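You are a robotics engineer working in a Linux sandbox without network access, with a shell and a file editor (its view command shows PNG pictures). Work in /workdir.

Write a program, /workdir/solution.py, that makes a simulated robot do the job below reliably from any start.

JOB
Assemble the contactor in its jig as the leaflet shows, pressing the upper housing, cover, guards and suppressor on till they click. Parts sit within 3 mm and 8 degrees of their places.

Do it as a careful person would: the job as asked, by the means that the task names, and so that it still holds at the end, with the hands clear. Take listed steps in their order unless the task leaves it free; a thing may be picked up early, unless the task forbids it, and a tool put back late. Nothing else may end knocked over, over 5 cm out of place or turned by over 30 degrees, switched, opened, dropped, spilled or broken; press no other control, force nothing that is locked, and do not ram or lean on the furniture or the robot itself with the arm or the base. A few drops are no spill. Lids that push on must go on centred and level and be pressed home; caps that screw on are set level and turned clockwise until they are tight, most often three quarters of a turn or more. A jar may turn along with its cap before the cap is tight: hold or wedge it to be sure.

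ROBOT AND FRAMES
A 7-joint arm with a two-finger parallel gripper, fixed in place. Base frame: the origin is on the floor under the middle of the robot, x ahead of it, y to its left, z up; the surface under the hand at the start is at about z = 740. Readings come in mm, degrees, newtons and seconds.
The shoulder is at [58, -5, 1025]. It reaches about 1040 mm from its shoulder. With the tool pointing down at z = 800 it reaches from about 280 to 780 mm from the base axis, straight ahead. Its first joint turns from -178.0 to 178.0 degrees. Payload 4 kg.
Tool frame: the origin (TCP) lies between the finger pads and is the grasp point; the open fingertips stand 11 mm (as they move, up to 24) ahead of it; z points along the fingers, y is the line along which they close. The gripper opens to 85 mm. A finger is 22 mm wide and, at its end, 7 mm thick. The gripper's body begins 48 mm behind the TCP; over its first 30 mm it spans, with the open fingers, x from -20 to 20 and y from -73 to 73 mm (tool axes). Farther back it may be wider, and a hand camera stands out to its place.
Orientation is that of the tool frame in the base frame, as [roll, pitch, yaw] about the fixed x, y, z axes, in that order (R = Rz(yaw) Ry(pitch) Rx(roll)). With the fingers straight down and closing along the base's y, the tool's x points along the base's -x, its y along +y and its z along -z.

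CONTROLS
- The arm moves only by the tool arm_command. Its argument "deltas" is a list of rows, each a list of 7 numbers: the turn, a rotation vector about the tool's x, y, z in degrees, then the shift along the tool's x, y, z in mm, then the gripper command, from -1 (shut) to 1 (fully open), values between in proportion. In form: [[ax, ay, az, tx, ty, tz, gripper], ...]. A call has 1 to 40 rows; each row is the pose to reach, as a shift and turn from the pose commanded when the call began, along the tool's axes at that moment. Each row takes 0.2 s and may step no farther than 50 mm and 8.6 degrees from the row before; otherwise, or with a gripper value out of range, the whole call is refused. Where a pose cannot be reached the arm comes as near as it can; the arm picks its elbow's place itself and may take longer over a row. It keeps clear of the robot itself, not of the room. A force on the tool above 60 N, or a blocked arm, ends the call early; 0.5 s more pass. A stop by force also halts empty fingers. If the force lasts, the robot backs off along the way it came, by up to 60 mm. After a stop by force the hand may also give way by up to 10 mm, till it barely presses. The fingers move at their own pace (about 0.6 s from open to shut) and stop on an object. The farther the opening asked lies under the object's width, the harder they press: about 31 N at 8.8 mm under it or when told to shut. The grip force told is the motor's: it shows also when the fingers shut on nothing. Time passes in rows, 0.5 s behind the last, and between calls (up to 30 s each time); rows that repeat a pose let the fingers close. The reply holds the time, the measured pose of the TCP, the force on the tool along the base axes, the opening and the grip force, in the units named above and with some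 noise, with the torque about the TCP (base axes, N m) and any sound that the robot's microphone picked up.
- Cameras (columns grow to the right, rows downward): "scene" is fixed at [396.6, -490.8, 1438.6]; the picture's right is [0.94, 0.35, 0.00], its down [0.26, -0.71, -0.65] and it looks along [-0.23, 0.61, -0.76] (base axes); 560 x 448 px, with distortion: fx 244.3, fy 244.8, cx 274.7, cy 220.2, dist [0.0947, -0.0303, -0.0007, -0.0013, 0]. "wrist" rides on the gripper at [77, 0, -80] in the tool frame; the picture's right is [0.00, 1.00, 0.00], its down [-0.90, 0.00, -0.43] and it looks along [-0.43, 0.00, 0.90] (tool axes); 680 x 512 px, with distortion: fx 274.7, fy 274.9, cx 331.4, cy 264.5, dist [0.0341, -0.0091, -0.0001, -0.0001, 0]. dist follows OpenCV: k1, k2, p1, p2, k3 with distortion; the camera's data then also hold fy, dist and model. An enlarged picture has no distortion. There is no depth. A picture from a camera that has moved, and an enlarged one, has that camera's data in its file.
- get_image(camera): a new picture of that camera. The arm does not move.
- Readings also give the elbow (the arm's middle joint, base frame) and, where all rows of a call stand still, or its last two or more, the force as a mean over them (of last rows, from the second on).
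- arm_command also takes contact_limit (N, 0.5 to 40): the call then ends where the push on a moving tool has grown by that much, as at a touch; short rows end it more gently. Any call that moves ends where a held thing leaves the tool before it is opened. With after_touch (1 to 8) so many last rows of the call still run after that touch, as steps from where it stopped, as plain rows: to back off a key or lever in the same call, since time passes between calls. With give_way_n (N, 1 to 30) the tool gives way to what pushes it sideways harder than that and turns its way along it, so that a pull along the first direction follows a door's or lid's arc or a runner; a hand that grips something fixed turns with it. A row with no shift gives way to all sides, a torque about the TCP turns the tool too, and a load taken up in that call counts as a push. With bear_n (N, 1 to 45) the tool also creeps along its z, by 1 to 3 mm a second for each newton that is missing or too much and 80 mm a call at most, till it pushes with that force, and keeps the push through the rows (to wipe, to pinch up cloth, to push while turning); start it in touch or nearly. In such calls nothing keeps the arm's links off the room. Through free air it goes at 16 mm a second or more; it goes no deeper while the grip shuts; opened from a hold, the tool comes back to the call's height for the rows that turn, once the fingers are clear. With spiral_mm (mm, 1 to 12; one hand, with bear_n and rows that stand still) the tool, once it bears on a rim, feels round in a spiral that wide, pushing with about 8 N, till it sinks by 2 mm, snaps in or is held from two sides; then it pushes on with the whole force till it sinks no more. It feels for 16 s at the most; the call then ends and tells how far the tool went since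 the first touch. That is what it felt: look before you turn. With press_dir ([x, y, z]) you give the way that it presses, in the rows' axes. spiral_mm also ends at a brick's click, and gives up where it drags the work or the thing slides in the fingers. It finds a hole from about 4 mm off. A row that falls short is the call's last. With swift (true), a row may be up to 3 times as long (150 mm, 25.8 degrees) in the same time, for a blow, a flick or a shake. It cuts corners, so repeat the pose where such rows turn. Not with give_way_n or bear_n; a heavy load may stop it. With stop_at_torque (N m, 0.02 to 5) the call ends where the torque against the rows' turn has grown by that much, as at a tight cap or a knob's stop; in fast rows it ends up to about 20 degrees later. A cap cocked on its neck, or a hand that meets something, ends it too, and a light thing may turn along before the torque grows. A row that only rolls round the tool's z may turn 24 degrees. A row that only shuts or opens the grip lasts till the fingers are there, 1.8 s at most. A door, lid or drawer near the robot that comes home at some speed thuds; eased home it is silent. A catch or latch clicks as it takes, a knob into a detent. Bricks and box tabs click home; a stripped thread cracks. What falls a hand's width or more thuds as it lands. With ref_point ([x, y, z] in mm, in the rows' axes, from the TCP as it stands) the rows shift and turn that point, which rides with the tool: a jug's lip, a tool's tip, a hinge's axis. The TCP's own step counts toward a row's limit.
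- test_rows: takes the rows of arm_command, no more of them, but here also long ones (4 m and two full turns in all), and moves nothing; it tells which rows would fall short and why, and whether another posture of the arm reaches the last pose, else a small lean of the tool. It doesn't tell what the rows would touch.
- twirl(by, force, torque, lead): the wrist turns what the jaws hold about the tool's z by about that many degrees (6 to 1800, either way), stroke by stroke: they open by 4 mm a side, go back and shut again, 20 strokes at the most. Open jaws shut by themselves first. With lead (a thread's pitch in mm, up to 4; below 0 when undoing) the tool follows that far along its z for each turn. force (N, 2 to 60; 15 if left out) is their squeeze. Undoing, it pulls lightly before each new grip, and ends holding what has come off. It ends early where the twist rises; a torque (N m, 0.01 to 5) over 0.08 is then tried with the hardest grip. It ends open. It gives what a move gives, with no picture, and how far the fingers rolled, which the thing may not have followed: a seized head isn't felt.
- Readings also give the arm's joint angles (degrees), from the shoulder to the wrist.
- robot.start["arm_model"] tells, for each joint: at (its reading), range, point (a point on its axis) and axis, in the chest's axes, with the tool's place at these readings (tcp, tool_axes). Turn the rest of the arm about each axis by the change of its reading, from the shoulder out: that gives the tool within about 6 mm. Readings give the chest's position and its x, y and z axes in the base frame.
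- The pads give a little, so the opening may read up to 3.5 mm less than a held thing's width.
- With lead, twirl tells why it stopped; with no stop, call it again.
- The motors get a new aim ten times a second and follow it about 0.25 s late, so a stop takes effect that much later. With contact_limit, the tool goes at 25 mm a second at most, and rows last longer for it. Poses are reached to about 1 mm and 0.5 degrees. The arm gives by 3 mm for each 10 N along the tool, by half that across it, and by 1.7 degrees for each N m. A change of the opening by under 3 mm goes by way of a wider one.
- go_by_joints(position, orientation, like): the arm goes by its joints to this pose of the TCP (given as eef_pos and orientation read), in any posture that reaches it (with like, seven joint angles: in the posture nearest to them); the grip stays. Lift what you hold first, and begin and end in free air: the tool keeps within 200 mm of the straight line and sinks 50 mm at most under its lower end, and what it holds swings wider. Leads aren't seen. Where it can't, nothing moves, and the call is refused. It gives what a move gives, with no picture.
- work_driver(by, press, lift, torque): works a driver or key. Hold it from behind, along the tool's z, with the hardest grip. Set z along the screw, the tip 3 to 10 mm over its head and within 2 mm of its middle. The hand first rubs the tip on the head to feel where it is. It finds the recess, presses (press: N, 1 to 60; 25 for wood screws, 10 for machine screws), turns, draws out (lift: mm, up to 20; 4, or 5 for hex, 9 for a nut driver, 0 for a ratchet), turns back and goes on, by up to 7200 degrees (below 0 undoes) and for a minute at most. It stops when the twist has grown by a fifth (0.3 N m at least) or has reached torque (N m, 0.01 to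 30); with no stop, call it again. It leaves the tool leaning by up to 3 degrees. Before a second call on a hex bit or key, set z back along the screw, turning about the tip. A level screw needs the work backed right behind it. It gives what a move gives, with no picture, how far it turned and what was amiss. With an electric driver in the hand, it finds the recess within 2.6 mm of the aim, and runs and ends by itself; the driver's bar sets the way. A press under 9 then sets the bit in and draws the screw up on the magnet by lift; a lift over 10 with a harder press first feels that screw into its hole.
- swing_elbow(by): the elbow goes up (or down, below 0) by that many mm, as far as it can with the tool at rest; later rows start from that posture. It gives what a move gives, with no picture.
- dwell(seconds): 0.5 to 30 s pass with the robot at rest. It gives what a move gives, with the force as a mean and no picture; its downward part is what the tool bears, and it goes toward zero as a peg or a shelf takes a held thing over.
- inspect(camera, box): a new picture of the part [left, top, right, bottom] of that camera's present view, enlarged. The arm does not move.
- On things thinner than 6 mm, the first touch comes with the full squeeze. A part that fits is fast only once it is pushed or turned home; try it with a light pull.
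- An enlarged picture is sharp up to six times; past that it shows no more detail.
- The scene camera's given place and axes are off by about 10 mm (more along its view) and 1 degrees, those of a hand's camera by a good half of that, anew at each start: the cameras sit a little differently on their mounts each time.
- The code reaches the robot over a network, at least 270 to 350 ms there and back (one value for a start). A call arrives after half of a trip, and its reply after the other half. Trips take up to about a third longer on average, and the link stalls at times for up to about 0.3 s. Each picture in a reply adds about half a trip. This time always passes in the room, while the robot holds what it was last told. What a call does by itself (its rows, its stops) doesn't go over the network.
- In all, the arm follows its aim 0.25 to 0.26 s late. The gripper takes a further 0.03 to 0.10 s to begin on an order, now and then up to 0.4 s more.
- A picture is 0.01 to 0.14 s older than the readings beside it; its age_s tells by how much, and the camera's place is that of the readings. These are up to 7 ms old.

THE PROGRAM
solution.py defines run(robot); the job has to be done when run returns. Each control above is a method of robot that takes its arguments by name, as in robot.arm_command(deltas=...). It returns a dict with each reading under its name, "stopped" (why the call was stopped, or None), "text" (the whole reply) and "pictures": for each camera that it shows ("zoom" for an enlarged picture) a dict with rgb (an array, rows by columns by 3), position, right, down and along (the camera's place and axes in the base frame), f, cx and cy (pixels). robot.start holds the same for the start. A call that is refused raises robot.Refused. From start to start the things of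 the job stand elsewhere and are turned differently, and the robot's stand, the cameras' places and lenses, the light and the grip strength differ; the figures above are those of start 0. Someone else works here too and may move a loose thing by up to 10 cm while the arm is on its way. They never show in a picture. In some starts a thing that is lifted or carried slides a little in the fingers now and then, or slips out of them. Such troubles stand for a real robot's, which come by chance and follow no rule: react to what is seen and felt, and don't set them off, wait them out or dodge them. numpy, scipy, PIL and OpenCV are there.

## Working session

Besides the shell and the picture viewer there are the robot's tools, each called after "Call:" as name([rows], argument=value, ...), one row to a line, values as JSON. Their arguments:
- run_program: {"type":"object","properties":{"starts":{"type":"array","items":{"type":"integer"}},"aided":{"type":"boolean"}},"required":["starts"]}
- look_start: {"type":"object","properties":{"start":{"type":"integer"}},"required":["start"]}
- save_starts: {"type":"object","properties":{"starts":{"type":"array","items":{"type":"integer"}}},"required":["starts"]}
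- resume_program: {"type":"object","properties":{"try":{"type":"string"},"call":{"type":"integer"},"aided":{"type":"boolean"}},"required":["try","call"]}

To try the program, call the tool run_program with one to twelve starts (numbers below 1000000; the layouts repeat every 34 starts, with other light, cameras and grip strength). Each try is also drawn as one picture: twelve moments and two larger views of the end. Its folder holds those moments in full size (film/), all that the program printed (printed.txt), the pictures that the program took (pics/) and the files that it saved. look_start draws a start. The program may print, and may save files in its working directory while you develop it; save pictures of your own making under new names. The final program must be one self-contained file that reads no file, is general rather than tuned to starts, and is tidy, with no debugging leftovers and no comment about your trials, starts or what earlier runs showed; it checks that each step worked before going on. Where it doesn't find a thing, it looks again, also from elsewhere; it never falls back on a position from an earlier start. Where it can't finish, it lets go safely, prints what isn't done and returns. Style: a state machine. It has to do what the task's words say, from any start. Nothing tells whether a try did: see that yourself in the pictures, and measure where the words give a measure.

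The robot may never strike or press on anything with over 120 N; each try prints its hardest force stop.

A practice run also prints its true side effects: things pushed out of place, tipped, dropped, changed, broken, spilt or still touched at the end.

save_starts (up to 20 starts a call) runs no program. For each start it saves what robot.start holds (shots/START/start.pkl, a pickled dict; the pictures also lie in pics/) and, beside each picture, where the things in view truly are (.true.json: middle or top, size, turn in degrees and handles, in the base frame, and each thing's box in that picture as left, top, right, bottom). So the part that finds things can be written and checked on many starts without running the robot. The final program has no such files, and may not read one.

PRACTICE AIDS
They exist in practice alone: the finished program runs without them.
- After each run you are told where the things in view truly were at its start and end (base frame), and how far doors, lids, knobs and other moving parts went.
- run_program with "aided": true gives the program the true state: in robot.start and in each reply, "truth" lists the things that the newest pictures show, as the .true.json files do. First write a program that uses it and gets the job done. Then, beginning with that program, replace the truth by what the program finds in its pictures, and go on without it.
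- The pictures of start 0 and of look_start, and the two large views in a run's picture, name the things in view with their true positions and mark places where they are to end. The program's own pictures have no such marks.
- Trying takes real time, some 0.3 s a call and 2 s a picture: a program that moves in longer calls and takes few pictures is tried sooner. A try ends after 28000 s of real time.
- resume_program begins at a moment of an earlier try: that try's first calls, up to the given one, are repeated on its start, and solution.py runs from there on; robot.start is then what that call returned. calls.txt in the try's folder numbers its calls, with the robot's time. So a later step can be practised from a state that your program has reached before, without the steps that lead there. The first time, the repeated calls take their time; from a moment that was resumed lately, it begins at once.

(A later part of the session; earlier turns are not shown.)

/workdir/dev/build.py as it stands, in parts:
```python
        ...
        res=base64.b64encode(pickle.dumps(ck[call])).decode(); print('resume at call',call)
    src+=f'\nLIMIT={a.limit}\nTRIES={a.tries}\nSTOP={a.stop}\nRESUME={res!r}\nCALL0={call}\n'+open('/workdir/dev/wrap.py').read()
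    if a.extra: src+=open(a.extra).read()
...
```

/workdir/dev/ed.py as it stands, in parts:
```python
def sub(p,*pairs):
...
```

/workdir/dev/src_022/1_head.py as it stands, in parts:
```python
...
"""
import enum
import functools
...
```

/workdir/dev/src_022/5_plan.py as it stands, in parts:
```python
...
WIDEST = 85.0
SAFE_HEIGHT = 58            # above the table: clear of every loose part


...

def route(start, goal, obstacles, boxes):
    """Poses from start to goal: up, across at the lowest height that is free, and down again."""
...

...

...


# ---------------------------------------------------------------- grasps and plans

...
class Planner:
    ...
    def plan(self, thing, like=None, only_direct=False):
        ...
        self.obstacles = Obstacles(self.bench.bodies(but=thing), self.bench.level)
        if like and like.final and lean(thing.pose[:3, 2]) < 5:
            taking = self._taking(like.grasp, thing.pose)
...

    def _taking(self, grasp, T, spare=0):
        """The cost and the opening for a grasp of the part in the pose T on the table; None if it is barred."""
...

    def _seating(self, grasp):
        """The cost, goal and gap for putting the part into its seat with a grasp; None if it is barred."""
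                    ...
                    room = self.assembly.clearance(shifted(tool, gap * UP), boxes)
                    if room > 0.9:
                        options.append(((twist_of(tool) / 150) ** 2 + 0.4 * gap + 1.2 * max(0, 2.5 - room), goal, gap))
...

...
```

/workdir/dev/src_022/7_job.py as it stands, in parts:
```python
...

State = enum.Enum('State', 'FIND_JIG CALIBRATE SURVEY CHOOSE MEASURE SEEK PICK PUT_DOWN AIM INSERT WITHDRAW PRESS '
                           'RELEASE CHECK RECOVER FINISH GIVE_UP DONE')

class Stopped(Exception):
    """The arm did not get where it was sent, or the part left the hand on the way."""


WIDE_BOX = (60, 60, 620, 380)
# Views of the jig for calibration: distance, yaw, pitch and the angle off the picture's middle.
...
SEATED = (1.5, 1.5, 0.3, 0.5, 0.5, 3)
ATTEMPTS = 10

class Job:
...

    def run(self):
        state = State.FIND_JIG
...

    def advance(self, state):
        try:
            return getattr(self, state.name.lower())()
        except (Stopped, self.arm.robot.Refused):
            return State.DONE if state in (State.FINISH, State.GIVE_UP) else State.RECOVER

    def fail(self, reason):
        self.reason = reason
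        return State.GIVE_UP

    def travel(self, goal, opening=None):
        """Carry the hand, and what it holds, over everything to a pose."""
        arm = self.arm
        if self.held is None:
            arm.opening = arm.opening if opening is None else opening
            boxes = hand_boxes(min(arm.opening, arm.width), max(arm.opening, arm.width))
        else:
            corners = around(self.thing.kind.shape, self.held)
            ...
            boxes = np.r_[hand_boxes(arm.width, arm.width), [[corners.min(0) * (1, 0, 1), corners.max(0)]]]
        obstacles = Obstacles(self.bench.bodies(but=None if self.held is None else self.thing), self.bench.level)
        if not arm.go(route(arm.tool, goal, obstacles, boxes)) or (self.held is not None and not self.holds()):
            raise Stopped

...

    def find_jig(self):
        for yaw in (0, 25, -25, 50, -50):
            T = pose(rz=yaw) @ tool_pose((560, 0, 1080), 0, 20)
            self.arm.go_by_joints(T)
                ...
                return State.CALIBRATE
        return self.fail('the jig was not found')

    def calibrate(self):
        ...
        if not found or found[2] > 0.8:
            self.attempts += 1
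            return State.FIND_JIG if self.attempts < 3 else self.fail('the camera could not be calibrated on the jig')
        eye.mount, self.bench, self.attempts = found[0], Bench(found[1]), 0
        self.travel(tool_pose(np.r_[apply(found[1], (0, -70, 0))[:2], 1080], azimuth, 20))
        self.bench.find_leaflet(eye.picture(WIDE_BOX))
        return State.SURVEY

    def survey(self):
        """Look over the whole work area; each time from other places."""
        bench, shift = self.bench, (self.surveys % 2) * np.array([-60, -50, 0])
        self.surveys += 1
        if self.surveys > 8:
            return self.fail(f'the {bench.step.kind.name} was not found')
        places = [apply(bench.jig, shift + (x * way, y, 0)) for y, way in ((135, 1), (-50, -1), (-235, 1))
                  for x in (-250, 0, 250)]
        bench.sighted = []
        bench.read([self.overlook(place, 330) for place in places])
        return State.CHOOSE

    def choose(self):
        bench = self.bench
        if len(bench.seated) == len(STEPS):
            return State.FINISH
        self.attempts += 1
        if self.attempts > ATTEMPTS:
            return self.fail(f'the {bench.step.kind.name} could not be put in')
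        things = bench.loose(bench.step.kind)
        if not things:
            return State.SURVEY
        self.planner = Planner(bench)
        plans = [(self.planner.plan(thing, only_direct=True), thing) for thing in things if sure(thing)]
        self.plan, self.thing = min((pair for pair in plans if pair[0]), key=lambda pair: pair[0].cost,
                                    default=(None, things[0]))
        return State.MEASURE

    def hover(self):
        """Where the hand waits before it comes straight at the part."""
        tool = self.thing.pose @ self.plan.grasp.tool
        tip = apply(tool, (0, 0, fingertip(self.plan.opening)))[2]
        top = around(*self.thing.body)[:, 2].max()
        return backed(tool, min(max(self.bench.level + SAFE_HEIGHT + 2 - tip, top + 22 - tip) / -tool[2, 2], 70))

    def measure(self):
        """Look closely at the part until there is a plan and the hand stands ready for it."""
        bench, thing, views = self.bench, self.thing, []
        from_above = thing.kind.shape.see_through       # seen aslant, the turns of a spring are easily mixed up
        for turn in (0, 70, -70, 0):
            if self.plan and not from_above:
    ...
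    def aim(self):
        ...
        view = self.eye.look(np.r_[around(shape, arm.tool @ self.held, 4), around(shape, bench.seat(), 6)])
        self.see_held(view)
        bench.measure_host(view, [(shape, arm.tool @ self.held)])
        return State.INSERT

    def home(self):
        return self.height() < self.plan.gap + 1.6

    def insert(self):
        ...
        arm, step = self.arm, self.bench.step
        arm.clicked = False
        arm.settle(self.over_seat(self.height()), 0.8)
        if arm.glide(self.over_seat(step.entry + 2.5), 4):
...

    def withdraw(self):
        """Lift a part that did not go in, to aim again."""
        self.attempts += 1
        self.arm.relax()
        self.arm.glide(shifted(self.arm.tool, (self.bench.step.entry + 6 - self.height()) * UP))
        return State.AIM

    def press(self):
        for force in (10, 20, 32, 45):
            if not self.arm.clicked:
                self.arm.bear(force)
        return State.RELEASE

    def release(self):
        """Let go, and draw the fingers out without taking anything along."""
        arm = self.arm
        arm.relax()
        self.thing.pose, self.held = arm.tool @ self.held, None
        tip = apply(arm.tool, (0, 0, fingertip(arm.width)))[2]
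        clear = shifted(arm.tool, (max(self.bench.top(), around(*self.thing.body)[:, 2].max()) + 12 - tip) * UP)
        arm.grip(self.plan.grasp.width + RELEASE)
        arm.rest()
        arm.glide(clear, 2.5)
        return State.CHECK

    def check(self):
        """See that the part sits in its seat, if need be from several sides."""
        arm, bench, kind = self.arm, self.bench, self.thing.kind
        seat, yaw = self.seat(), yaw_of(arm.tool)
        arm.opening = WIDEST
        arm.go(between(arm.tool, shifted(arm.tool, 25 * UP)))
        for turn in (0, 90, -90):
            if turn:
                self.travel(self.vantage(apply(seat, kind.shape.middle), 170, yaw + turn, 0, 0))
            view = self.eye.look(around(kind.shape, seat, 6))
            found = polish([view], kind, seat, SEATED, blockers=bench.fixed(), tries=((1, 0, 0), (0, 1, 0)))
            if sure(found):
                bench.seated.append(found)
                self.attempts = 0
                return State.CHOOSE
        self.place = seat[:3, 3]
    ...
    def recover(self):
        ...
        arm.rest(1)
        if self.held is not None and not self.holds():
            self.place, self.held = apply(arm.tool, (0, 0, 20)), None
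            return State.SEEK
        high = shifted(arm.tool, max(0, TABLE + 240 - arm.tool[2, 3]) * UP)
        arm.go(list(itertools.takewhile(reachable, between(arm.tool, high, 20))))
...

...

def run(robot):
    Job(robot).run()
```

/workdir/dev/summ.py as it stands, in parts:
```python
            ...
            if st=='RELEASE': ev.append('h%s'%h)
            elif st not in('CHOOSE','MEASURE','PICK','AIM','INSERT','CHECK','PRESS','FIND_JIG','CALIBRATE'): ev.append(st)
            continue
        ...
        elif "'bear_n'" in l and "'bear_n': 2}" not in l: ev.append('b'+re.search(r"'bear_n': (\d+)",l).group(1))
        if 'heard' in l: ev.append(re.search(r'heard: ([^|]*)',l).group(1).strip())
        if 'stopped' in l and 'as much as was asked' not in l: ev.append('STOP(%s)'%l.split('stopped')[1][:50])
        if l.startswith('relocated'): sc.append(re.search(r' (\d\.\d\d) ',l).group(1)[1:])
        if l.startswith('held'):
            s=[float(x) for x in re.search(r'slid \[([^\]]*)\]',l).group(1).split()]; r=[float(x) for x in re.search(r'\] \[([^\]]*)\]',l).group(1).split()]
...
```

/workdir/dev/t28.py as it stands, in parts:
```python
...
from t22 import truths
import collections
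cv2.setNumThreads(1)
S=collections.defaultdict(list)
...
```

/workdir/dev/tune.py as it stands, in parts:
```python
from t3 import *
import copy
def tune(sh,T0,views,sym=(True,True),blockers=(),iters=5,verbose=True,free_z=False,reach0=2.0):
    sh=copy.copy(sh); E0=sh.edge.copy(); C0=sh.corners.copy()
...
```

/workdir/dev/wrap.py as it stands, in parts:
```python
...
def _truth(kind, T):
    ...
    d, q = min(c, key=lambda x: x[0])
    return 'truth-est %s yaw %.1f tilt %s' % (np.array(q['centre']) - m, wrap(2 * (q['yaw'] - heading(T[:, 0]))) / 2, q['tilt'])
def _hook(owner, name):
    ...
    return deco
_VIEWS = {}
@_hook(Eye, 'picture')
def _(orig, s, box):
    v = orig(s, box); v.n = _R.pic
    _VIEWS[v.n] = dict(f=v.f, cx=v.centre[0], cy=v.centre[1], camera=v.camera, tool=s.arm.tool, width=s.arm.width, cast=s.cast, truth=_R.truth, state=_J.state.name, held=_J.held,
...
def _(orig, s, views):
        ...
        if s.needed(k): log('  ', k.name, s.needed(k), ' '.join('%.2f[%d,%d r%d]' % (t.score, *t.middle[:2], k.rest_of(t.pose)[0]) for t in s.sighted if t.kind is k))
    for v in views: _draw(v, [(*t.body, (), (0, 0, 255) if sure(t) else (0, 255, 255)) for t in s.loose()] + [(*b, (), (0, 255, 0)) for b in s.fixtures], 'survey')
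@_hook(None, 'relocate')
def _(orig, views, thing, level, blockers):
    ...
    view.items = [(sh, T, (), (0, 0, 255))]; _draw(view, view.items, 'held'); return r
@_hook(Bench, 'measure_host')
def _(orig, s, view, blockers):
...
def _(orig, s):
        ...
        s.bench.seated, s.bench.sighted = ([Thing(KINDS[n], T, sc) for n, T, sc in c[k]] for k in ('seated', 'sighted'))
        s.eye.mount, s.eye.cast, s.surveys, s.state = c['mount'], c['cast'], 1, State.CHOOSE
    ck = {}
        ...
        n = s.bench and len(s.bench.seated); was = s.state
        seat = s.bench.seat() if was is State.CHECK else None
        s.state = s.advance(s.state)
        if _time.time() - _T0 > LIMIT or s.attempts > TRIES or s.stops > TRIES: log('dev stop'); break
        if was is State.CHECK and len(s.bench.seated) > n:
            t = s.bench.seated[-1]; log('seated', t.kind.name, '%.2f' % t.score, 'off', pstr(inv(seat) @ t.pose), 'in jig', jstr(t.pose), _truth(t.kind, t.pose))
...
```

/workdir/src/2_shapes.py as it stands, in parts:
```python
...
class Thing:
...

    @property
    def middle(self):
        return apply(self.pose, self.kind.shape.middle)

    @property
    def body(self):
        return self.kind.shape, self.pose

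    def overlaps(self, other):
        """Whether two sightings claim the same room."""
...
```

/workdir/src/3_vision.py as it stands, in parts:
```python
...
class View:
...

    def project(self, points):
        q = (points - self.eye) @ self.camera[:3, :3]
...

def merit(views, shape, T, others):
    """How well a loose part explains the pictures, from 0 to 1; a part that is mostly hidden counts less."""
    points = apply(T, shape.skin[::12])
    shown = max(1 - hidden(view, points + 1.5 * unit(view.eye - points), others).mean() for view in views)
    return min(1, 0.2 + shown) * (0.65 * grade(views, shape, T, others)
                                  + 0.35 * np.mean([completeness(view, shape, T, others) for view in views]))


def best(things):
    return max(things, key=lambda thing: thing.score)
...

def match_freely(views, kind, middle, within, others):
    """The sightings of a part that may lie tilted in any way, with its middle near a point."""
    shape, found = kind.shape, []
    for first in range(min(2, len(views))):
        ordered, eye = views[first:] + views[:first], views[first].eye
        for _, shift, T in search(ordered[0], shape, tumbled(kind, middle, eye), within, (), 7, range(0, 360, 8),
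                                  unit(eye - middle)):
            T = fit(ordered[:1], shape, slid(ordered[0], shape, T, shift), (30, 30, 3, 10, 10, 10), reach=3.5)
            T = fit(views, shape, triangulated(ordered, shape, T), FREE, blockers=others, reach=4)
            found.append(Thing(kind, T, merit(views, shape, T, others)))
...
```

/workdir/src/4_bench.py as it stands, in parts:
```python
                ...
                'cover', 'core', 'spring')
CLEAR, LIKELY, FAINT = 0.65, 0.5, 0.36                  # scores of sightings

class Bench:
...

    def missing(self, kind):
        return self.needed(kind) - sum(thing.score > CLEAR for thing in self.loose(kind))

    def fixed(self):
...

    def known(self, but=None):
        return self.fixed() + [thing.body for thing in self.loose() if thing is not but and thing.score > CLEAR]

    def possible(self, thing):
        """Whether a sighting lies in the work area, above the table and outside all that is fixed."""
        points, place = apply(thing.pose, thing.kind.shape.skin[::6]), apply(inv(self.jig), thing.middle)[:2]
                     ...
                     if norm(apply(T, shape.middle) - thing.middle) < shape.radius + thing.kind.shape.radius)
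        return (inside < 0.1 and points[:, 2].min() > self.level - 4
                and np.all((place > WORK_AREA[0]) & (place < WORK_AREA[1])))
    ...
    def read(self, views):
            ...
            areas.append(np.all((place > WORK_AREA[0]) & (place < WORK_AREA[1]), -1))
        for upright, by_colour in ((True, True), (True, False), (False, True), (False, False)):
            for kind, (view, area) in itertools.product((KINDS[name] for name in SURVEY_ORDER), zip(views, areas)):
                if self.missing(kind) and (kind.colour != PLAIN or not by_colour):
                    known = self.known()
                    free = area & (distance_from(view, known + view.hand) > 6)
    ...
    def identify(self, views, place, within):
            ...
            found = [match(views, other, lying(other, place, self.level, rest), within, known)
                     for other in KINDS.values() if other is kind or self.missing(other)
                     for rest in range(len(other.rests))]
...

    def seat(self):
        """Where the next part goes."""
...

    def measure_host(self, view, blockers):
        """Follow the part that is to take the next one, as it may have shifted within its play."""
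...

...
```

```bash
cd /workdir && python - <<'E'
import sys; sys.path.insert(0,'dev')
from ed import *
sub('src/4_bench.py',"CLEAR, LIKELY, FAINT = 0.65, 0.5, 0.36                  # scores of sightings","CLEAR, LIKELY, FAINT = 0.62, 0.52, 0.38                 # scores of sightings",
"""    def missing(self, kind):
        return self.needed(kind) - sum(thing.score > CLEAR for thing in self.loose(kind))
""","""    def missing(self, kind, score):
        \"\"\"How many parts of a kind have no sighting with more than that score.\"\"\"
        return self.needed(kind) - sum(thing.score > score for thing in self.loose(kind))
""",
"""    def known(self, but=None):
        return self.fixed() + [thing.body for thing in self.loose() if thing is not but and thing.score > CLEAR]
""","""    def known(self, score=CLEAR):
        return self.fixed() + [thing.body for thing in self.loose() if thing.score > score]
""",
"""        for upright, by_colour in ((True, True), (True, False), (False, True), (False, False)):
""","""        for (upright, enough), by_colour in itertools.product(((True, CLEAR), (False, LIKELY)), (True, False)):
""","if self.missing(kind) and (kind.colour != PLAIN or not by_colour):\n                    known = self.known()","if self.missing(kind, enough) and (kind.colour != PLAIN or not by_colour):\n                    known = self.known(enough)",
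"other is kind or self.missing(other)","other is kind or self.missing(other, CLEAR)",
"""    def clearings(""","""    def floor(self):
        \"\"\"The height that is clear of every loose part, wherever it may have been moved.\"\"\"
        heights = [step.kind.shape.bounds[1, 2] for step in STEPS[len(self.seated) + 1:]]
        return self.level + max(heights + [20]) + 9

    def clearings(""")
cut('src/5_plan.py',"def route(","# ---------------------------------------------------------------- grasps",'''def route(start, goal, obstacles, boxes, floor, pace):
    """Poses from start to goal, pace apart: above the floor, and rising only where something is in the way."""
    def in_reach(T):
        wrist = wrist_of(T)
        radius = math.hypot(*wrist[:2])
        allowed = np.clip(radius, 255, math.sqrt(max(722 ** 2 - wrist[2] ** 2, 0)))
        return shifted(T, np.r_[unit(wrist[:2]) * (allowed - radius), 0])

    def at(T, z):
        return in_reach(shifted(T, (z - T[2, 3]) * UP))

    def free_height(T):
        z = max(min(start[2, 3], goal[2, 3]), T[2, 3] + floor - apply(T, box_corners(boxes))[:, 2].min())
        while z < floor + 300 and obstacles.clearance(at(T, z), boxes, 9, 3) < 9:
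            z += 8
        return z

    stops = [start, *between(start, goal, pace, 7)]
    near = norm(goal[:2, 3] - start[:2, 3]) < 25 and norm(turn_between(start, goal)) < 15
    if not near or any(obstacles.clearance(T, boxes, 4, 3) < 4 for T in stops):
        needs = [start[2, 3], *map(free_height, stops), goal[2, 3]]
        needs = [max(needs[i:i + 3]) for i in range(len(stops))]
        heights = [max(z - 0.8 * pace * abs(i - k) for k, z in enumerate(needs)) for i in range(len(stops))]
        stops = [start, *map(at, stops, heights), goal]
    return [T for a, b in zip(stops, stops[1:]) if not np.allclose(a, b, atol=0.01)
            for T in between(a, b, 1.3 * pace)] or [goal]


''')
sub('src/5_plan.py',"SAFE_HEIGHT = 58            # above the table: clear of every loose part\n","")
sub('src/5_plan.py','''    def _taking(self, grasp''','''    def amended(self, plan, held):
        """The plan for a part that has slid in the hand; None if it cannot go into its seat like that."""
        grasp = Grasp(inv(held), plan.grasp.width)
        seating = self._seating(grasp, 0.3)
        return seating and Plan(grasp, plan.opening, seating[1], True, plan.cost, seating[2])

    def setting_aside(self, plan, thing, held):
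        """The plan that stands the part in the hand back on the table."""
        self.obstacles = Obstacles(self.bench.bodies(), self.bench.level)
        grasp, goals = Grasp(inv(held), plan.grasp.width), self._goals(self.kind.rests[0], 0, self.bench.clearings(thing))
        goal = self._putting(grasp, goals, 0)
        goal = min(goals, key=lambda T: abs(twist_of(T @ grasp.tool))) if goal is None else goal
        return Plan(grasp, plan.opening, goal, False, plan.cost)

    def _taking(self, grasp''',"def _seating(self, grasp):","def _seating(self, grasp, least=0.9):","if room > 0.9:","if room > least:")

cut('src/7_job.py',"State = enum","class Stopped",'''State = enum.Enum('State', 'FIND_JIG CALIBRATE SURVEY CHOOSE MEASURE STUDY SEEK PICK PUT_DOWN AIM INSERT WITHDRAW '
                           'PRESS RELEASE CHECK RECOVER FINISH GIVE_UP DONE')


''')
cut('src/7_job.py',"ATTEMPTS = 10","    def run(self)",'''HOVER_HEIGHT = 60           # of the fingertips above the table, where a part is measured before it is taken
MOST = {'look': 40, 'search': 8, 'pick': 12, 'insertion': 8, 'stop': 12}       # tries of each sort, for one part


class Job:
    """Each state is a method that does its work and returns the state that follows."""

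    def __init__(self, robot):
        self.arm = Arm(robot)
        self.eye = Eye(robot, self.arm)
        self.jig = self.bench = self.planner = self.thing = self.plan = None
        self.held = None        # the held part's pose in the tool's frame
        self.place = None       # where to look next
        self.tries = collections.Counter()
        self.surveys = 0
        self.reason = ''

''')
sub('src/1_head.py',"import enum","import collections\nimport enum")
cut('src/7_job.py',"    def advance(","    def travel(",'''    def advance(self, state):
        try:
            return getattr(self, state.name.lower())()
        except (Stopped, self.arm.robot.Refused):
            return State.DONE if state in (State.FINISH, State.GIVE_UP) else State.RECOVER
        except Exhausted as error:
            self.reason = str(error)
            return State.GIVE_UP

    def count(self, sort):
        """Count one more try of a sort for the present step, and tell how many there have been."""
        self.tries[sort] += 1
        if self.tries[sort] > MOST[sort]:
            raise Exhausted(f'no success after {MOST[sort]} tries ({sort})')
        return self.tries[sort]

''')
sub('src/7_job.py',"WIDE_BOX =",'''class Exhausted(Exception):
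    """A step has been tried as often as makes sense."""


WIDE_BOX =''',
"""        obstacles = Obstacles(self.bench.bodies(but=None if self.held is None else self.thing), self.bench.level)
        if not arm.go(route(arm.tool, goal, obstacles, boxes)) or (self.held is not None and not self.holds()):
""","""        way = route(arm.tool, goal, Obstacles(bench.bodies(), bench.level), boxes,
                    *((bench.level + HOVER_HEIGHT - 2, 35) if self.held is None else (bench.floor(), 20)))
        if not arm.go(way) or (self.held is not None and not self.holds()):
""","""        arm = self.arm
        if self.held is None:
            arm.opening""","""        arm, bench = self.arm, self.bench
        if self.held is None:
            arm.opening""",
"""    def find_jig(self):
""","""    def find_jig(self):
        self.count('search')
""","return self.fail('the jig was not found')","raise Exhausted('the jig was not found')",
"""            self.attempts += 1
            return State.FIND_JIG if self.attempts < 3 else self.fail('the camera could not be calibrated on the jig')
        eye.mount, self.bench, self.attempts = found[0], Bench(found[1]), 0
""","""            return State.FIND_JIG
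        eye.mount, self.bench = found[0], Bench(found[1])
        self.tries.clear()
""")
cut('src/7_job.py',"    def survey(","    def seat(self)",'''    def survey(self):
        """Look over the whole work area; each time from other places."""
        bench, shift = self.bench, (self.surveys % 3) * np.array([-45, -35, 0])
        places = [apply(bench.jig, shift + (x * way, y, 0)) for y, way in ((160, 1), (-35, -1), (-230, 1))
                  for x in (-250, 0, 250)]
        views = [self.overlook(place, 330) for place in places]
        self.surveys += 1
        bench.sighted = []
        bench.read(views)
        self.place = bench.jig[:3, 3]
        return State.CHOOSE

    def choose(self):
        """Decide which part to take next, or where to look for one that is missing."""
        bench = self.bench
        if len(bench.seated) == len(STEPS):
            return State.FINISH
        kind, self.planner = bench.step.kind, Planner(bench)
        things = bench.loose(kind)
        if len(things) < bench.needed(kind):
            return self.search()
        upright = [thing for thing in things if thing.upright and things[-1].score > LIKELY]
        plans = [(self.planner.plan(thing, only_direct=True), thing) for thing in upright]
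        self.plan, self.thing = min((pair for pair in plans if pair[0]), key=lambda pair: pair[0].cost,
                                    default=(None, things[-1]))
        self.place = self.thing.middle
        # Seen from one side only, the turns of a spring are easily mixed up.
        return State.MEASURE if self.plan and not kind.shape.see_through else State.STUDY

    def search(self):
        """Widen the search for a missing part: round its last place, on the assembly, then everywhere."""
        tries = self.count('search')
        if tries % 3 == 2:
            self.thing, self.place = None, np.r_[self.bench.jig[:2, 3], self.bench.top() + 4]
        return (State.SURVEY, State.SEEK, State.STUDY)[tries % 3]

    def seek(self):
        """Look round the place where a part was last known to be."""
        view = self.overlook(np.r_[self.place[:2], self.bench.level], 380)
        self.bench.doubt(view)
        self.bench.read([view])
        return State.CHOOSE

    def hover(self):
        """Where the hand waits before it comes straight at the part."""
        tool = self.thing.pose @ self.plan.grasp.tool
        tip = apply(tool, (0, 0, fingertip(self.plan.opening)))[2]
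        top = around(*self.thing.body)[:, 2].max()
        return backed(tool, min(max(self.bench.level + HOVER_HEIGHT - tip, top + 22 - tip) / -tool[2, 2], 70))

    def measure(self):
        """From just above the part, see that it still lies as it did, and exactly where."""
        bench, thing = self.bench, self.thing
        self.count('look')
        self.travel(self.hover(), self.plan.opening)
        view = self.eye.look(around(*thing.body, 10))
        bench.forget(thing)
        turned = [twisted(thing.pose, np.radians([0, 0, 0, 0, 0, a]), thing.middle) for a in (-8, 0, 8)]
        self.thing = match([view], thing.kind, turned, 7, bench.known())
        bench.add([self.thing])
        if self.thing.score < FAINT:
            return State.CHOOSE
        self.plan = self.thing.score > CLEAR and self.planner.plan(self.thing, self.plan, only_direct=True)
        return State.PICK if self.plan else State.STUDY

    def study(self):
        """Look at a place from three sides, and work out what lies there and how."""
        bench, place, kind = self.bench, self.place, self.bench.step.kind
        self.count('look')
        within, views = 0.4 * kind.shape.radius + 10 if self.thing else 55, []
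        room = place + (kind.shape.radius + within) * np.r_[np.eye(3), -np.eye(3)] * (1, 1, 0.5)
        for turn, aside in ((0, 25), (-80, 5), (80, 5)):
            self.travel(self.vantage(place, 200, heading(place - SHOULDER) + turn, 0, aside), WIDEST)
            views.append(self.eye.look(room))
        bench.forget(self.thing)
        found = bench.identify(views, place, within)
        if found.score < LIKELY - 0.04:
            return State.CHOOSE
        found.score = max(found.score, CLEAR + 0.01)
        if found.kind is kind and bench.in_seat(found):
            return self.next_step(found)
        bench.sighted = [thing for thing in bench.sighted if not thing.overlaps(found)]
        bench.add([found])
        self.thing, self.plan = found, found.kind is kind and self.planner.plan(found)
        return State.PICK if self.plan else State.CHOOSE

    def pick(self):
        arm, thing, grasp = self.arm, self.thing, self.plan.grasp
        self.count('pick')
        tool, hover = thing.pose @ grasp.tool, self.hover()
        above = min(around(thing.kind.shape, inv(grasp.tool))[:, 2].min() - fingertip(self.plan.opening) - 3, -5)
        self.travel(hover, self.plan.opening)
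        if arm.glide(backed(tool, -above), 4) and arm.settle(backed(tool, -above), 0.7) and arm.glide(tool, 4):
            before = arm.tool
            arm.grip(0)
            if -4 < arm.width - grasp.width < 1.5:
                self.held = gripped(inv(before) @ thing.pose, inv(grasp.tool))
                self.bench.forget(thing)
                self.tries['search'] = 0
                if not arm.glide(shifted(arm.tool, 20 * UP)):
                    raise Stopped
                return State.AIM if self.plan.final else State.PUT_DOWN
            arm.grip(self.plan.opening)
        arm.glide(hover)
        self.place = thing.middle
        return State.STUDY

    def holds(self):
        return abs(self.arm.width - self.plan.grasp.width) < 5

    def see_held(self, view):
        """Measure how the part lies in the hand; tell whether it shows there, and whether it has slid."""
        kind, tool = self.thing.kind, self.arm.tool
        expected = tool @ self.held
        T = fit([view], kind.shape, expected, UNMOVED, tool[:3, :3], reach=2)
        unmoved = Thing(kind, T, grade([view], kind.shape, T))
        moved = polish([view], kind, expected, IN_HAND, [], grade, tool[:3, :3])
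        found = moved if moved.score > unmoved.score + 0.05 else unmoved
        self.held = inv(tool) @ found.pose
        return found.score > LIKELY, found is moved

    def set_aside(self):
        self.plan = self.planner.setting_aside(self.plan, self.thing, self.held)
        return State.PUT_DOWN

    def put_down(self):
        """Lower the part on to the table until it touches, and let go."""
        arm, goal, shape = self.arm, self.plan.goal, self.thing.kind.shape
        self.travel(shifted(goal @ inv(self.held), 20 * UP))
        self.see_held(self.eye.look(around(shape, arm.tool @ self.held, 6)))
        if arm.glide(shifted(goal @ inv(self.held), 8 * UP), 2):
            arm.glide(shifted(goal @ inv(self.held), -4 * UP), 2)
        arm.relax()
        self.thing.pose, self.held = arm.tool @ self.held, None
        arm.grip(min(self.plan.grasp.width + 20, WIDEST))
        arm.glide(backed(arm.tool, 35))
        self.bench.add([self.thing])
        self.place = self.thing.middle
        return State.STUDY

''')
cut('src/7_job.py',"        self.see_held(view)\n        bench.measure_host","    def home(",'''        seen, has_slid = self.see_held(view)
        bench.measure_host(view, [(shape, arm.tool @ self.held)])
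        plan = self.planner.amended(self.plan, self.held) if has_slid else self.plan
        if not plan or (not seen and self.tries['pick'] < 3):
            return self.set_aside()
        self.plan = plan
        return State.INSERT

''')
cut('src/7_job.py',"    def withdraw(","def run(robot)",'''    def withdraw(self):
        """Lift a part that did not go in, and aim again; every other time, take it afresh."""
        arm = self.arm
        arm.relax()
        if not arm.glide(shifted(arm.tool, (self.bench.top() + 8 - (arm.tool @ self.held)[2, 3]) * UP)):
            raise Stopped
        return State.AIM if self.tries['insertion'] % 2 else self.set_aside()

    def press(self):
        """Press harder and harder until the part clicks; if none is heard, try it with a light pull."""
        arm = self.arm
        for force in (10, 20, 32, 45):
            if not arm.clicked:
                arm.bear(force)
        if not arm.clicked:
            arm.relax()
            pressed = arm.tool
            if arm.glide(shifted(pressed, 6 * UP), 3):
                return State.WITHDRAW
            arm.glide(pressed, 8)
        return State.RELEASE

    def release(self):
        """Let go, and draw the fingers out without taking anything along."""
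        arm = self.arm
        arm.relax()
        self.thing.pose, self.held, start = arm.tool @ self.held, None, arm.tool
        tip = apply(arm.tool, (0, 0, fingertip(arm.width)))[2]
        clear = (max(self.bench.top(), around(*self.thing.body)[:, 2].max()) + 12 - tip) * UP
        for play, limit in ((RELEASE, 2.5), (RELEASE - 2.5, 2.5), (RELEASE + 4, 2.5), (RELEASE, 15)):
            arm.grip(self.plan.grasp.width + play)
            arm.rest()
            arm.relax()
            if arm.glide(shifted(arm.tool, clear), limit):
                return State.CHECK
            arm.glide(start, 10)
        raise Stopped

    def check(self):
        """See that the part sits in its seat, if need be from several sides."""
        arm, bench, kind = self.arm, self.bench, self.thing.kind
        seat, yaw = self.seat(), yaw_of(arm.tool)
        arm.opening = WIDEST
        arm.go(between(arm.tool, shifted(arm.tool, 25 * UP)))
        for turn in (0, 90, -90):
            if turn:
                self.travel(self.vantage(apply(seat, kind.shape.middle), 170, yaw + turn, 0, 0))
            view = self.eye.look(around(kind.shape, seat, 6))
            found = polish([view], kind, seat, SEATED, bench.fixed(), grade, stride=1)
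            if found.score > LIKELY:
                return self.next_step(found)
        self.place = apply(seat, kind.shape.middle)
        return State.STUDY

    def next_step(self, seated):
        self.bench.seated.append(seated)
        self.tries.clear()
        return State.CHOOSE

    def recover(self):
        """After a stop on the way: see whether the part is still held, get clear and start afresh."""
        arm = self.arm
        self.count('stop')
        arm.rest(1)
        lost = self.held is not None and not self.holds()
        if lost:
            self.place, self.held = apply(arm.tool, (0, 0, 20)), None
        high = shifted(arm.tool, max(0, TABLE + 240 - arm.tool[2, 3]) * UP)
        arm.go(list(itertools.takewhile(reachable, between(arm.tool, high, 20))))
        if not lost:
            arm.go_by_joints(pose(rz=heading(arm.tool[:, 3])) @ tool_pose((520, 0, TABLE + 290), 0))
        if self.held is not None:
            return State.AIM if self.plan.final else State.PUT_DOWN
        return State.CHOOSE if self.surveys else State.FIND_JIG

    def park(self):
        self.travel(tool_pose(np.r_[apply(self.bench.jig, (0, -120, 0))[:2], 1020], 0))

    def finish(self):
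        print('The contactor is assembled.')
        self.park()
        return State.DONE

    def give_up(self):
        """Tell what is not done, set down what the hand holds and get out of the way."""
        left = collections.Counter(step.kind.name for step in STEPS[len(self.bench.seated) if self.bench else 0:])
        print(f'Stopped: {self.reason}. Not put in:', ', '.join(f'{n} x {name}' for name, n in left.items()))
        if self.held is not None:
            self.set_aside()
            self.put_down()
        if self.bench:
            self.park()
        return State.DONE


''')
sub('src/7_job.py',"        arm.clicked = False\n","        self.count('insertion')\n        arm.clicked = False\n")
sub('src/2_shapes.py',"""    def overlaps(self""","""    @property
    def upright(self):
        rest, tilt = self.kind.rest_of(self.pose)
        return rest == 0 and tilt < 2

    def overlaps(self""")
sub('src/4_bench.py',"""    def measure_host(""","""    def in_seat(self, thing):
        \"\"\"Whether a part that needs no pressing already sits where it goes.\"\"\"
        corners = apply(self.seat(), thing.kind.shape.bounds)
        return not self.step.click and any(np.abs(apply(thing.pose @ twin, thing.kind.shape.bounds) - corners).max() < 2.5
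                                           for twin in thing.kind.twins)

    def measure_host(""")
sub('src/5_plan.py',"if like and like.final and lean(thing.pose[:3, 2]) < 5:","if like:")
E
grep -n "lean(" src/*.py; sed -n '/def insert/,/def withdraw/p' src/7_job.py
```

```text
src/1_head.py:81:def lean(axis):
    def insert(self):
        """Lower the part into its seat, and feel for the seat if it stops on a rim."""
        arm, step = self.arm, self.bench.step
        self.count('insertion')
        arm.clicked = False
        arm.settle(self.over_seat(self.height()), 0.8)
        if arm.glide(self.over_seat(step.entry + 2.5), 4):
            arm.settle(self.over_seat(step.entry + 2))
            arm.glide(shifted(arm.tool, ((self.plan.gap or -1.5) - self.height()) * UP), 5)
        if not self.home() and not self.plan.gap:
            arm.bear(10, 8)
        if not self.home() and not (step.click and self.height() < 3.5):
            arm.bear(8, 2, spiral_mm=2.5)
        if step.click and self.height() < 3.5:
            return State.PRESS
        return State.RELEASE if self.home() else State.WITHDRAW

    def withdraw(self):
```

```bash
cd /workdir && python - <<'E'
import sys; sys.path.insert(0,'dev')
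from ed import *
cut('src/3_vision.py',"def merit(","def best(",'''def merit(views, shape, T, others):
    """How well a loose part explains the pictures, from 0 to 1; a part that is mostly hidden counts less."""
    points = apply(T, shape.skin[::12])
    shown = np.array([1.001 - hidden(view, points + 1.5 * unit(view.eye - points), others).mean() for view in views])
    scores = [0.65 * grade([view], shape, T, others) + 0.35 * completeness(view, shape, T, others) for view in views]
    return min(1, 0.25 + np.sort(shown)[-2:].mean()) * float(np.average(scores, weights=shown ** 2))


''')
sub('src/3_vision.py','''def match_freely(views, kind, middle, within, others):
    """The sightings of a part that may lie tilted in any way, with its middle near a point."""
    shape, found = kind.shape, []
    for first in range(min(2, len(views))):
        ordered, eye = views[first:] + views[:first], views[first].eye
        for _, shift, T in search(ordered[0], shape, tumbled(kind, middle, eye), within, (), 7, range(0, 360, 8),
                                  unit(eye - middle)):
''','''def match_freely(views, kind, middle, within, others):
    """The sightings of a part that may lie tilted in any way, with its middle near a point."""
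    shape, found = kind.shape, []
    for first in range(2):
        ordered, eye = views[first:] + views[:first], views[first].eye
        cleared = ordered[0].without(distance_from(ordered[0], [body for body in others if body[0] is shape]) < 2)
        for _, shift, T in search(cleared, shape, tumbled(kind, middle, eye), within, (), 7, range(0, 360, 8),
                                  unit(eye - middle)):
''','''    def project(self''','''    def without(self, mask):
        """The same view with a part of the picture painted out."""
        view = copy.copy(self)
        view.rgb = np.where(mask[..., None], cv2.blur(self.rgb.min(2), (41, 41))[..., None], self.rgb)
        return view

    def project(self''')
sub('src/1_head.py',"import enum","import copy\nimport enum")
cut('src/4_bench.py',"    def in_seat(","    def measure_host(","")
sub('src/4_bench.py',"(inside < 0.1 and","(inside < 0.4 and","lies in the work area, above the table and outside all that is fixed","lies in the work area, above the table and not inside something that is fixed")
sub('src/7_job.py',"        self.place = None       # where to look next\n","        self.last_place = None  # where the part was last known to be\n        self.spot = None        # the next place to study, and how far round it\n",
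"        self.place = bench.jig[:3, 3]\n","        self.last_place = bench.jig[:3, 3]\n",
"""        self.place = self.thing.middle
        # Seen from one side only, the turns of a spring are easily mixed up.
        return State.MEASURE if self.plan and not kind.shape.see_through else State.STUDY
""","""        if self.thing.score > LIKELY:
            self.last_place = self.thing.middle
        # Seen from one side only, the turns of a spring are easily mixed up.
        return State.MEASURE if self.plan and not kind.shape.see_through else self.look_again()

    def look_again(self):
        self.spot = self.thing.middle, 0.4 * self.thing.kind.shape.radius + 10
        return State.STUDY
""",
"self.overlook(np.r_[self.place[:2], self.bench.level], 380)","self.overlook(np.r_[self.last_place[:2], self.bench.level], 380)",
"        if self.thing.score < FAINT:\n            return State.CHOOSE","        if self.thing.score < FAINT:\n            return self.search()",
"return State.PICK if self.plan else State.STUDY","return State.PICK if self.plan else self.look_again()",
"""        bench, place, kind = self.bench, self.place, self.bench.step.kind
        self.count('look')
        within, views = 0.4 * kind.shape.radius + 10 if self.thing else 55, []
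""","""        bench, (place, within), kind, views = self.bench, self.spot, self.bench.step.kind, []
        self.count('look')
""",
"""        found = bench.identify(views, place, within)
        if found.score < LIKELY - 0.04:
            return State.CHOOSE
        found.score = max(found.score, CLEAR + 0.01)
        if found.kind is kind and bench.in_seat(found):
            return self.next_step(found)
""","""        if self.arm.clicked or not bench.step.click:
            found = polish(views, kind, bench.seat(), SEATED, bench.fixed(), grade, stride=1)
            if found.score > LIKELY:
                return self.next_step(found)
        found = bench.identify(views, place, within)
        if found.score < LIKELY:
            return State.CHOOSE
        found.score = max(found.score, CLEAR + 0.01)
""",
"        self.place = thing.middle\n        return State.STUDY","        return self.look_again()",
"        self.place = self.thing.middle\n        return State.STUDY","        self.last_place = self.thing.middle\n        return self.look_again()",
"        self.place = apply(seat, kind.shape.middle)\n        return State.STUDY","        self.last_place = self.thing.middle\n        return self.look_again()",
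"        self.tries.clear()\n        return State.CHOOSE","        self.tries.clear()\n        self.arm.clicked = False\n        return State.CHOOSE",
"""        lost = self.held is not None and not self.holds()
        if lost:
            self.place, self.held = apply(arm.tool, (0, 0, 20)), None
""","""        if self.held is not None and not self.holds():
            self.last_place, self.held = apply(arm.tool, (0, 0, 20)), None
            return self.search()
""","""        if not lost:
            arm.go_by""","""        arm.go_by""","'search': 8","'search': 12")
cut('src/7_job.py',"    def search(self","    def seek(",'''    def search(self):
        """Widen the search for a missing part: round its last place, on things there, on the assembly, everywhere."""
        bench, stage = self.bench, (self.count('search') - 1) % 4
        place = np.r_[self.last_place[:2], bench.level + 18] if stage == 1 else np.r_[bench.jig[:2, 3], bench.top() + 4]
        self.thing, self.spot = None, (place, 50)
        return (State.SEEK, State.STUDY, State.STUDY, State.SURVEY)[stage]

''')
# ---- dev wrapper
cut('dev/wrap.py',"@_hook(None, 'relocate')","@_hook(Bench, 'measure_host')",'''@_hook(Job, 'measure')
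def _(orig, s):
    t0 = s.thing; r = orig(s); t = s.thing
    if t: log('relocated', t.kind.name, '%.2f' % t.score, pstr(t.pose), 'moved', t.middle - t0.middle, _truth(t.kind, t.pose)); _draw(_LAST[0], [(*t.body, (), (0, 0, 255))], 'measure')
    return r
@_hook(Bench, 'identify')
def _(orig, s, views, place, within):
    t0 = _time.time(); t = orig(s, views, place, within)
    log('studied', t.kind.name, '%.2f' % t.score, 'rest %d tilt %.0f' % t.kind.rest_of(t.pose), t.middle, 'at', place, '%.0f' % within, _truth(t.kind, t.pose), '%.0fs' % (_time.time() - t0))
    _pk.dump(dict(ns=[v.n for v in views], place=place, within=within, jig=s.jig, leaflet=s.fixtures[-1][1], seated=_things(s.seated), sighted=_things(s.sighted), found=_things([t])), open('study%04d.pkl' % views[0].n, 'wb'))
    for v in views: _draw(v, [(*t.body, s.fixed(), (0, 0, 255))], 'study')
    return t
@_hook(Job, 'see_held')
def _(orig, s, view):
    h0 = s.held; r = orig(s, view); sh = s.thing.kind.shape; T = s.arm.tool @ s.held
    log('held', tuple(map(bool, r)), 'slid', apply(s.held, sh.middle) - apply(h0, sh.middle), turn_between(h0, s.held), 'grade %.2f (was %.2f)' % (grade([view], sh, T), grade([view], sh, s.arm.tool @ h0)), _truth(s.thing.kind, T))
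    view.items = [(sh, T, (), (0, 0, 255))]; _draw(view, view.items, 'held'); return r
''')
sub('dev/wrap.py',"_VIEWS = {}","_VIEWS = {}; _LAST = [None]","v = orig(s, box); v.n = _R.pic","v = orig(s, box); v.n = _R.pic; _LAST[0] = v","if sure(t) else","if t.score > CLEAR else",
"s.attempts > TRIES or s.stops > TRIES","max(s.tries['pick'], s.tries['search'], s.tries['stop'], s.tries['look'] / 3) > TRIES",
"s.eye.mount, s.eye.cast, s.surveys, s.state = c['mount'], c['cast'], 1, State.CHOOSE","s.eye.mount, s.eye.cast, s.surveys, s.state, s.last_place = c['mount'], c['cast'], 1, State.CHOOSE, c['jig'][:3, 3]",
"seat = s.bench.seat() if was is State.CHECK else None","seat = s.bench.seat() if was in (State.CHECK, State.STUDY) else None","if was is State.CHECK and len","if seat is not None and len",
"return 'truth-est %s yaw %.1f tilt %s' % (np.array(q['centre']) - m,","return 'truth-est %s yaw %.1f tilt %s' % ((np.array(q['centre']) - m).round(1),")
sub('dev/summ.py',"        if l.startswith('held'):","        if l.startswith('studied'): m=re.match(r'studied (\\w{3})[a-z ]* (\\S+) rest (\\d) tilt (\\d+)',l); ev.append('%s%s r%s/%s'%(m.group(1),m.group(2)[1:],m.group(3),m.group(4)))\n        if l.startswith('DROP'): ev.append(l.strip())\n        if l.startswith('held'):",
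"'PRESS','FIND_JIG'","'PRESS','STUDY','FIND_JIG'","ev.append(re.search(r'heard: ([^|]*)',l).group(1).strip())","ev.append(re.search(r'heard: ([^|]*)',l).group(1).strip().replace('a ','')[:12])")
E
cat >> dev/lib.py <<'E'
def study_case(run,n):
    c=pickle.load(open(f'/workdir/runs/{run}/study{n:04d}.pkl','rb')); V=runviews(run)
    b=Bench(c['jig']); b.fixtures[-1]=(LEAFLET,c['leaflet']); b.seated,b.sighted,f=([Thing(KINDS[n],T,sc) for n,T,sc in c[k]] for k in ('seated','sighted','found'))
    return b,[V[n] for n in c['ns']],c['place'],c['within'],f[0]
E
cat > dev/drop.py <<'E'

# practice only: let parts fall on purpose, to try the recovery
_RNG = None; _DROPPED = set()
@_hook(Job, 'aim')
def _(orig, s):
    global _RNG
    if _RNG is None: _RNG = np.random.default_rng(int(abs(s.bench.jig[1, 3]) * 1000))
    n = len(s.bench.seated)
    if n not in _DROPPED:
        _DROPPED.add(n)
        if _RNG.random() < DROP_P:
            f, h, tilt = _RNG.uniform(0.1, DROP_F), _RNG.uniform(10, 50), _RNG.uniform(0, 35)
            goal = s.over_seat(s.bench.top() + 10 - s.bench.seat()[2, 3]); T = s.arm.tool.copy()
            T[:2, 3] += f * (goal[:2, 3] - T[:2, 3]); T[2, 3] += h + 10
            near = norm(T[:2, 3] - s.bench.jig[:2, 3]) < 60 + s.thing.kind.shape.radius
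            if near: T[2, 3] = goal[2, 3] + 10; tilt /= 3
            a = _RNG.uniform(0, 6.28); U = twisted(T, np.radians([0, 0, 0, tilt * math.cos(a), tilt * math.sin(a), 0]), T[:3, 3])
            U = U if reachable(U, 15) else T
            if reachable(U, 5):
                s.travel(U); log('DROP(%.0fmm from jig,%.0f high)' % (norm(T[:2, 3] - s.bench.jig[:2, 3]), (U @ s.held)[2, 3] - 740))
                s.arm.grip(85); s.arm.rest(1); s.arm.glide(shifted(s.arm.tool, 40 * UP)); s.arm.grip(0)
                raise Stopped
    return orig(s)
E
(cat dev/drop.py; echo "DROP_P, DROP_F = 0.45, 0.85") > /tmp/x.py; python dev/build.py --tries 7 --limit 9000 --extra /tmp/x.py
cat > dev/t29.py <<'E'
from lib import *
from t18 import bench_of
b=bench_of('022_start0',8); ob=Obstacles(b.bodies(),b.level)
A=tool_pose((430,-120,770),20); B=tool_pose(np.r_[b.jig[:2,3],b.top()+35],80); bx=hand_boxes(11,11)
t=time.time(); w=route(A,B,ob,bx,b.floor(),20); print(time.time()-t,b.floor(),b.top(),[tuple(T[:3,3].round().astype(int).tolist()) for T in w])
t=time.time(); w=route(B,shifted(A,30*UP),ob,hand_boxes(20,85),798,35); print(time.time()-t,[tuple(T[:3,3].round().astype(int).tolist()) for T in w])
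V=runviews('022_start7'); ns=[n for n in V if V[n].info['state']=='MEASURE' and V[n].info['thing'][0]=='upper housing']; print(ns)
b=bench_of('022_start7',5); b.sighted=[t for t in b.sighted if t.kind.name!='upper housing']; vs=[V[n] for n in ns[-3:]]; p=vs[0].info['thing']; p=apply(p[1],UPPER.middle)
t=time.time(); f=b.identify(vs,p,30); print(time.time()-t,f.kind.name,f.score,f.kind.rest_of(f.pose),f.middle,[q for q in vs[0].info['truth'] if 'upper' in q['name']])
E
python dev/t29.py
```

```text
1988 lines
0.06989097595214844 779.2275665844398 827.0373386125844 [(430, -120, 787), (430, -120, 803), (439, -104, 803), (448, -87, 803), (458, -71, 803), (467, -55, 803), (476, -39, 803), (485, -22, 803), (494, -6, 803), (503, 10, 803), (513, 27, 803), (522, 43, 803), (531, 59, 803), (540, 76, 819), (549, 92, 835), (558, 108, 851), (568, 124, 859), (577, 141, 859), (586, 157, 859), (595, 173, 862)]
0.03596019744873047 [(595, 173, 862), (579, 144, 862), (562, 115, 862), (546, 85, 854), (529, 56, 826), (513, 27, 822), (496, -3, 822), (480, -32, 822), (463, -61, 822), (447, -91, 822), (430, -120, 822), (430, -120, 800)]
[166, 179, 185, 191, 197]
17.46515965461731 upper housing 0.4477334362652018 (2, 0.12513047826190593) [523.84  45.09 766.66] [{'name': 'upper housing', 'centre': [512.0, 47.0, 771.0], 'size': [90.0, 54.0, 36.0], 'yaw': -94.0, 'tilt': 88, 'foot_top_z': [739.0, 803.0]}]
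```

```bash
cd /workdir && cat > dev/t30.py <<'E'
from lib import *
from t18 import bench_of
V=runviews('022_start7'); b=bench_of('022_start7',5); b.sighted=[t for t in b.sighted if t.kind.name!='upper housing']; vs=[V[n] for n in (185,191,197)]; k=KINDS['upper housing']
print([v.eye.round() for v in vs])
F=match_freely(vs,k,np.array([515,47,768.]),30,b.known()); f=best(F); print([(round(t.score,2),k.rest_of(t.pose),t.middle) for t in F])
cv2.imwrite('/tmp/m.png',mont([draw(v,[f.body]) for v in vs],3,scale=0.75))
E
python dev/t30.py
```

```text
[array([589.,  57., 932.]), array([588.,  60., 931.]), array([592.,  58., 933.])]
[(0.47, (1, 18.1693904053734), array([506.23,  54.11, 769.34])), (0.47, (1, 24.3931883620077), array([510.67,  30.26, 764.08])), (0.51, (1, 9.645780213084539), array([504.77,  55.99, 756.66]))]
```

View /tmp/m.png

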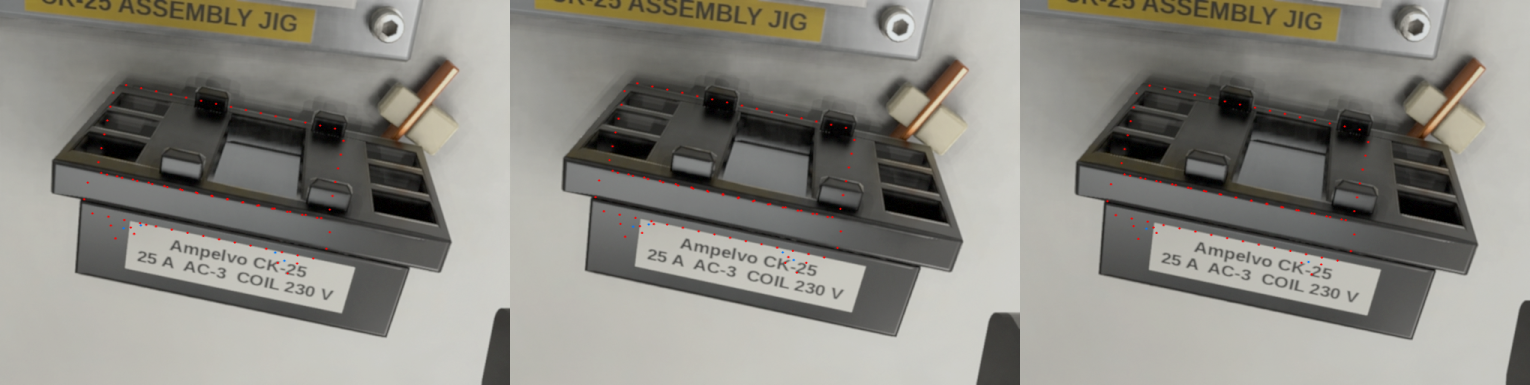

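```bash
cd /workdir && cat > dev/t31.py <<'E'
from lib import *
ims=[]
for s in (0,1,2,5,10):
    V=runviews(f'022_start{s}'); vs=[v for v in V.values() if v.info['state']=='FINISH']
    ims.append(draw(vs[0],[]))
ims.append(draw(vs[1],[(UPPER,vs[1].info['seated'][5][1])],[(KINDS[a].shape,T) for a,T in vs[1].info['seated'] if a!='upper housing']))
cv2.imwrite('/tmp/m.png',mont(ims,3,scale=0.75))
E
python dev/t31.py
```

```text
(no output)
```

View /tmp/m.png

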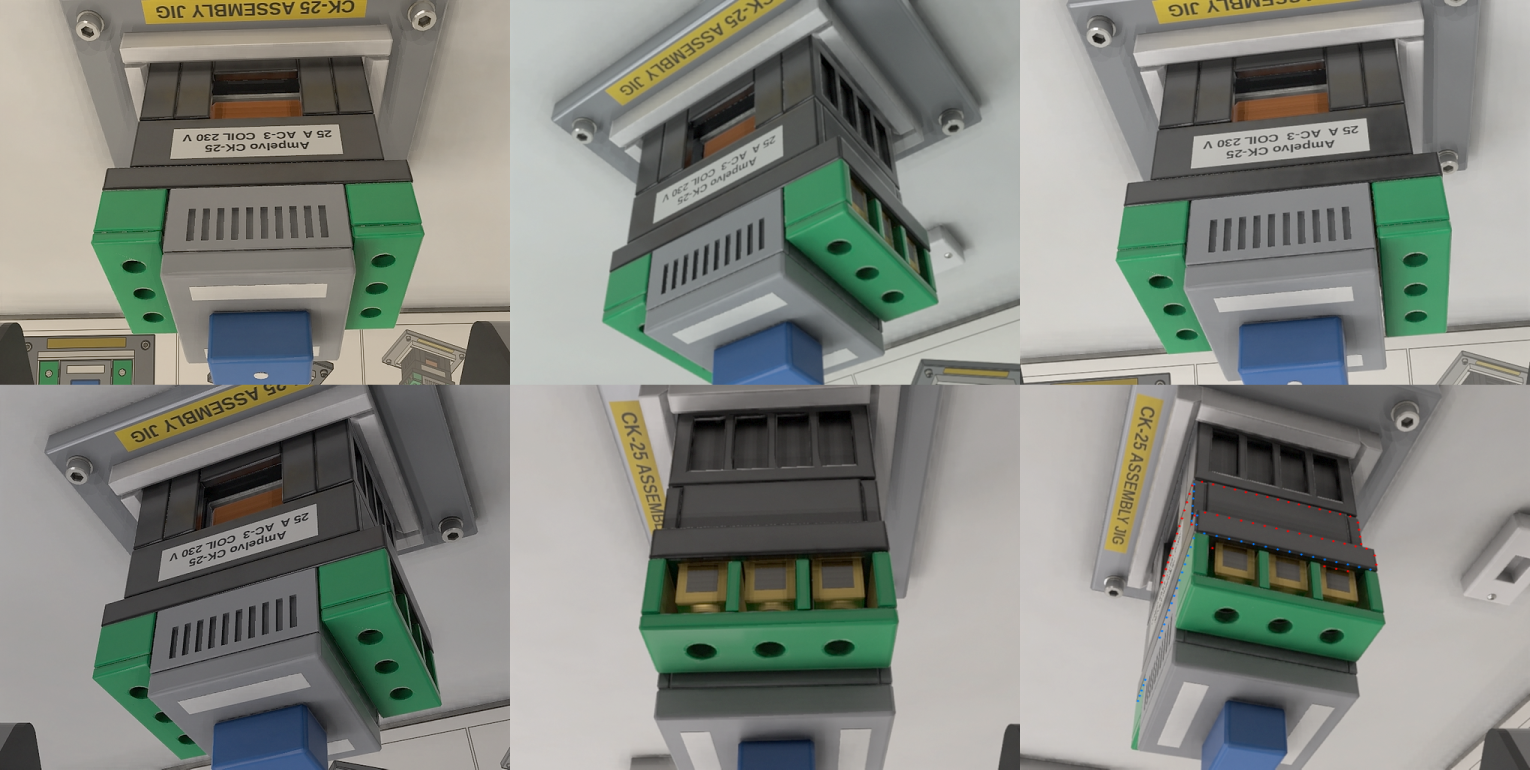

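```bash
cd /workdir && cat > dev/t31.py <<'E'
from lib import *
for s,uv in ((0,[(174,128),(340,124),(343,155),(170,160)]),(2,[(1196-1020,135),(1365-1020,119),(1369-1020,150),(1191-1020,168)])):
    V=runviews(f'022_start{s}'); v=[v for v in V.values() if v.info['state']=='FINISH'][0]; T=inv(v.info['seated'][5][1]); e=apply(T,v.eye)
    p=apply(T,v.on_level(np.array(uv)/0.75,790)); y=27*np.sign(e[1]); print(e+(p-e)*((y-e[1])/(p-e)[:,1:2]))
E
python dev/t31.py
```

```text
[[-25.97  27.     4.69]
 [ 26.62  27.     5.28]
 [ 26.1   27.    18.92]
 [-25.95  27.    18.81]]
[[-25.22  27.     5.34]
 [ 25.64  27.     6.3 ]
 [ 25.74  27.    18.84]
 [-25.86  27.    18.63]]
```

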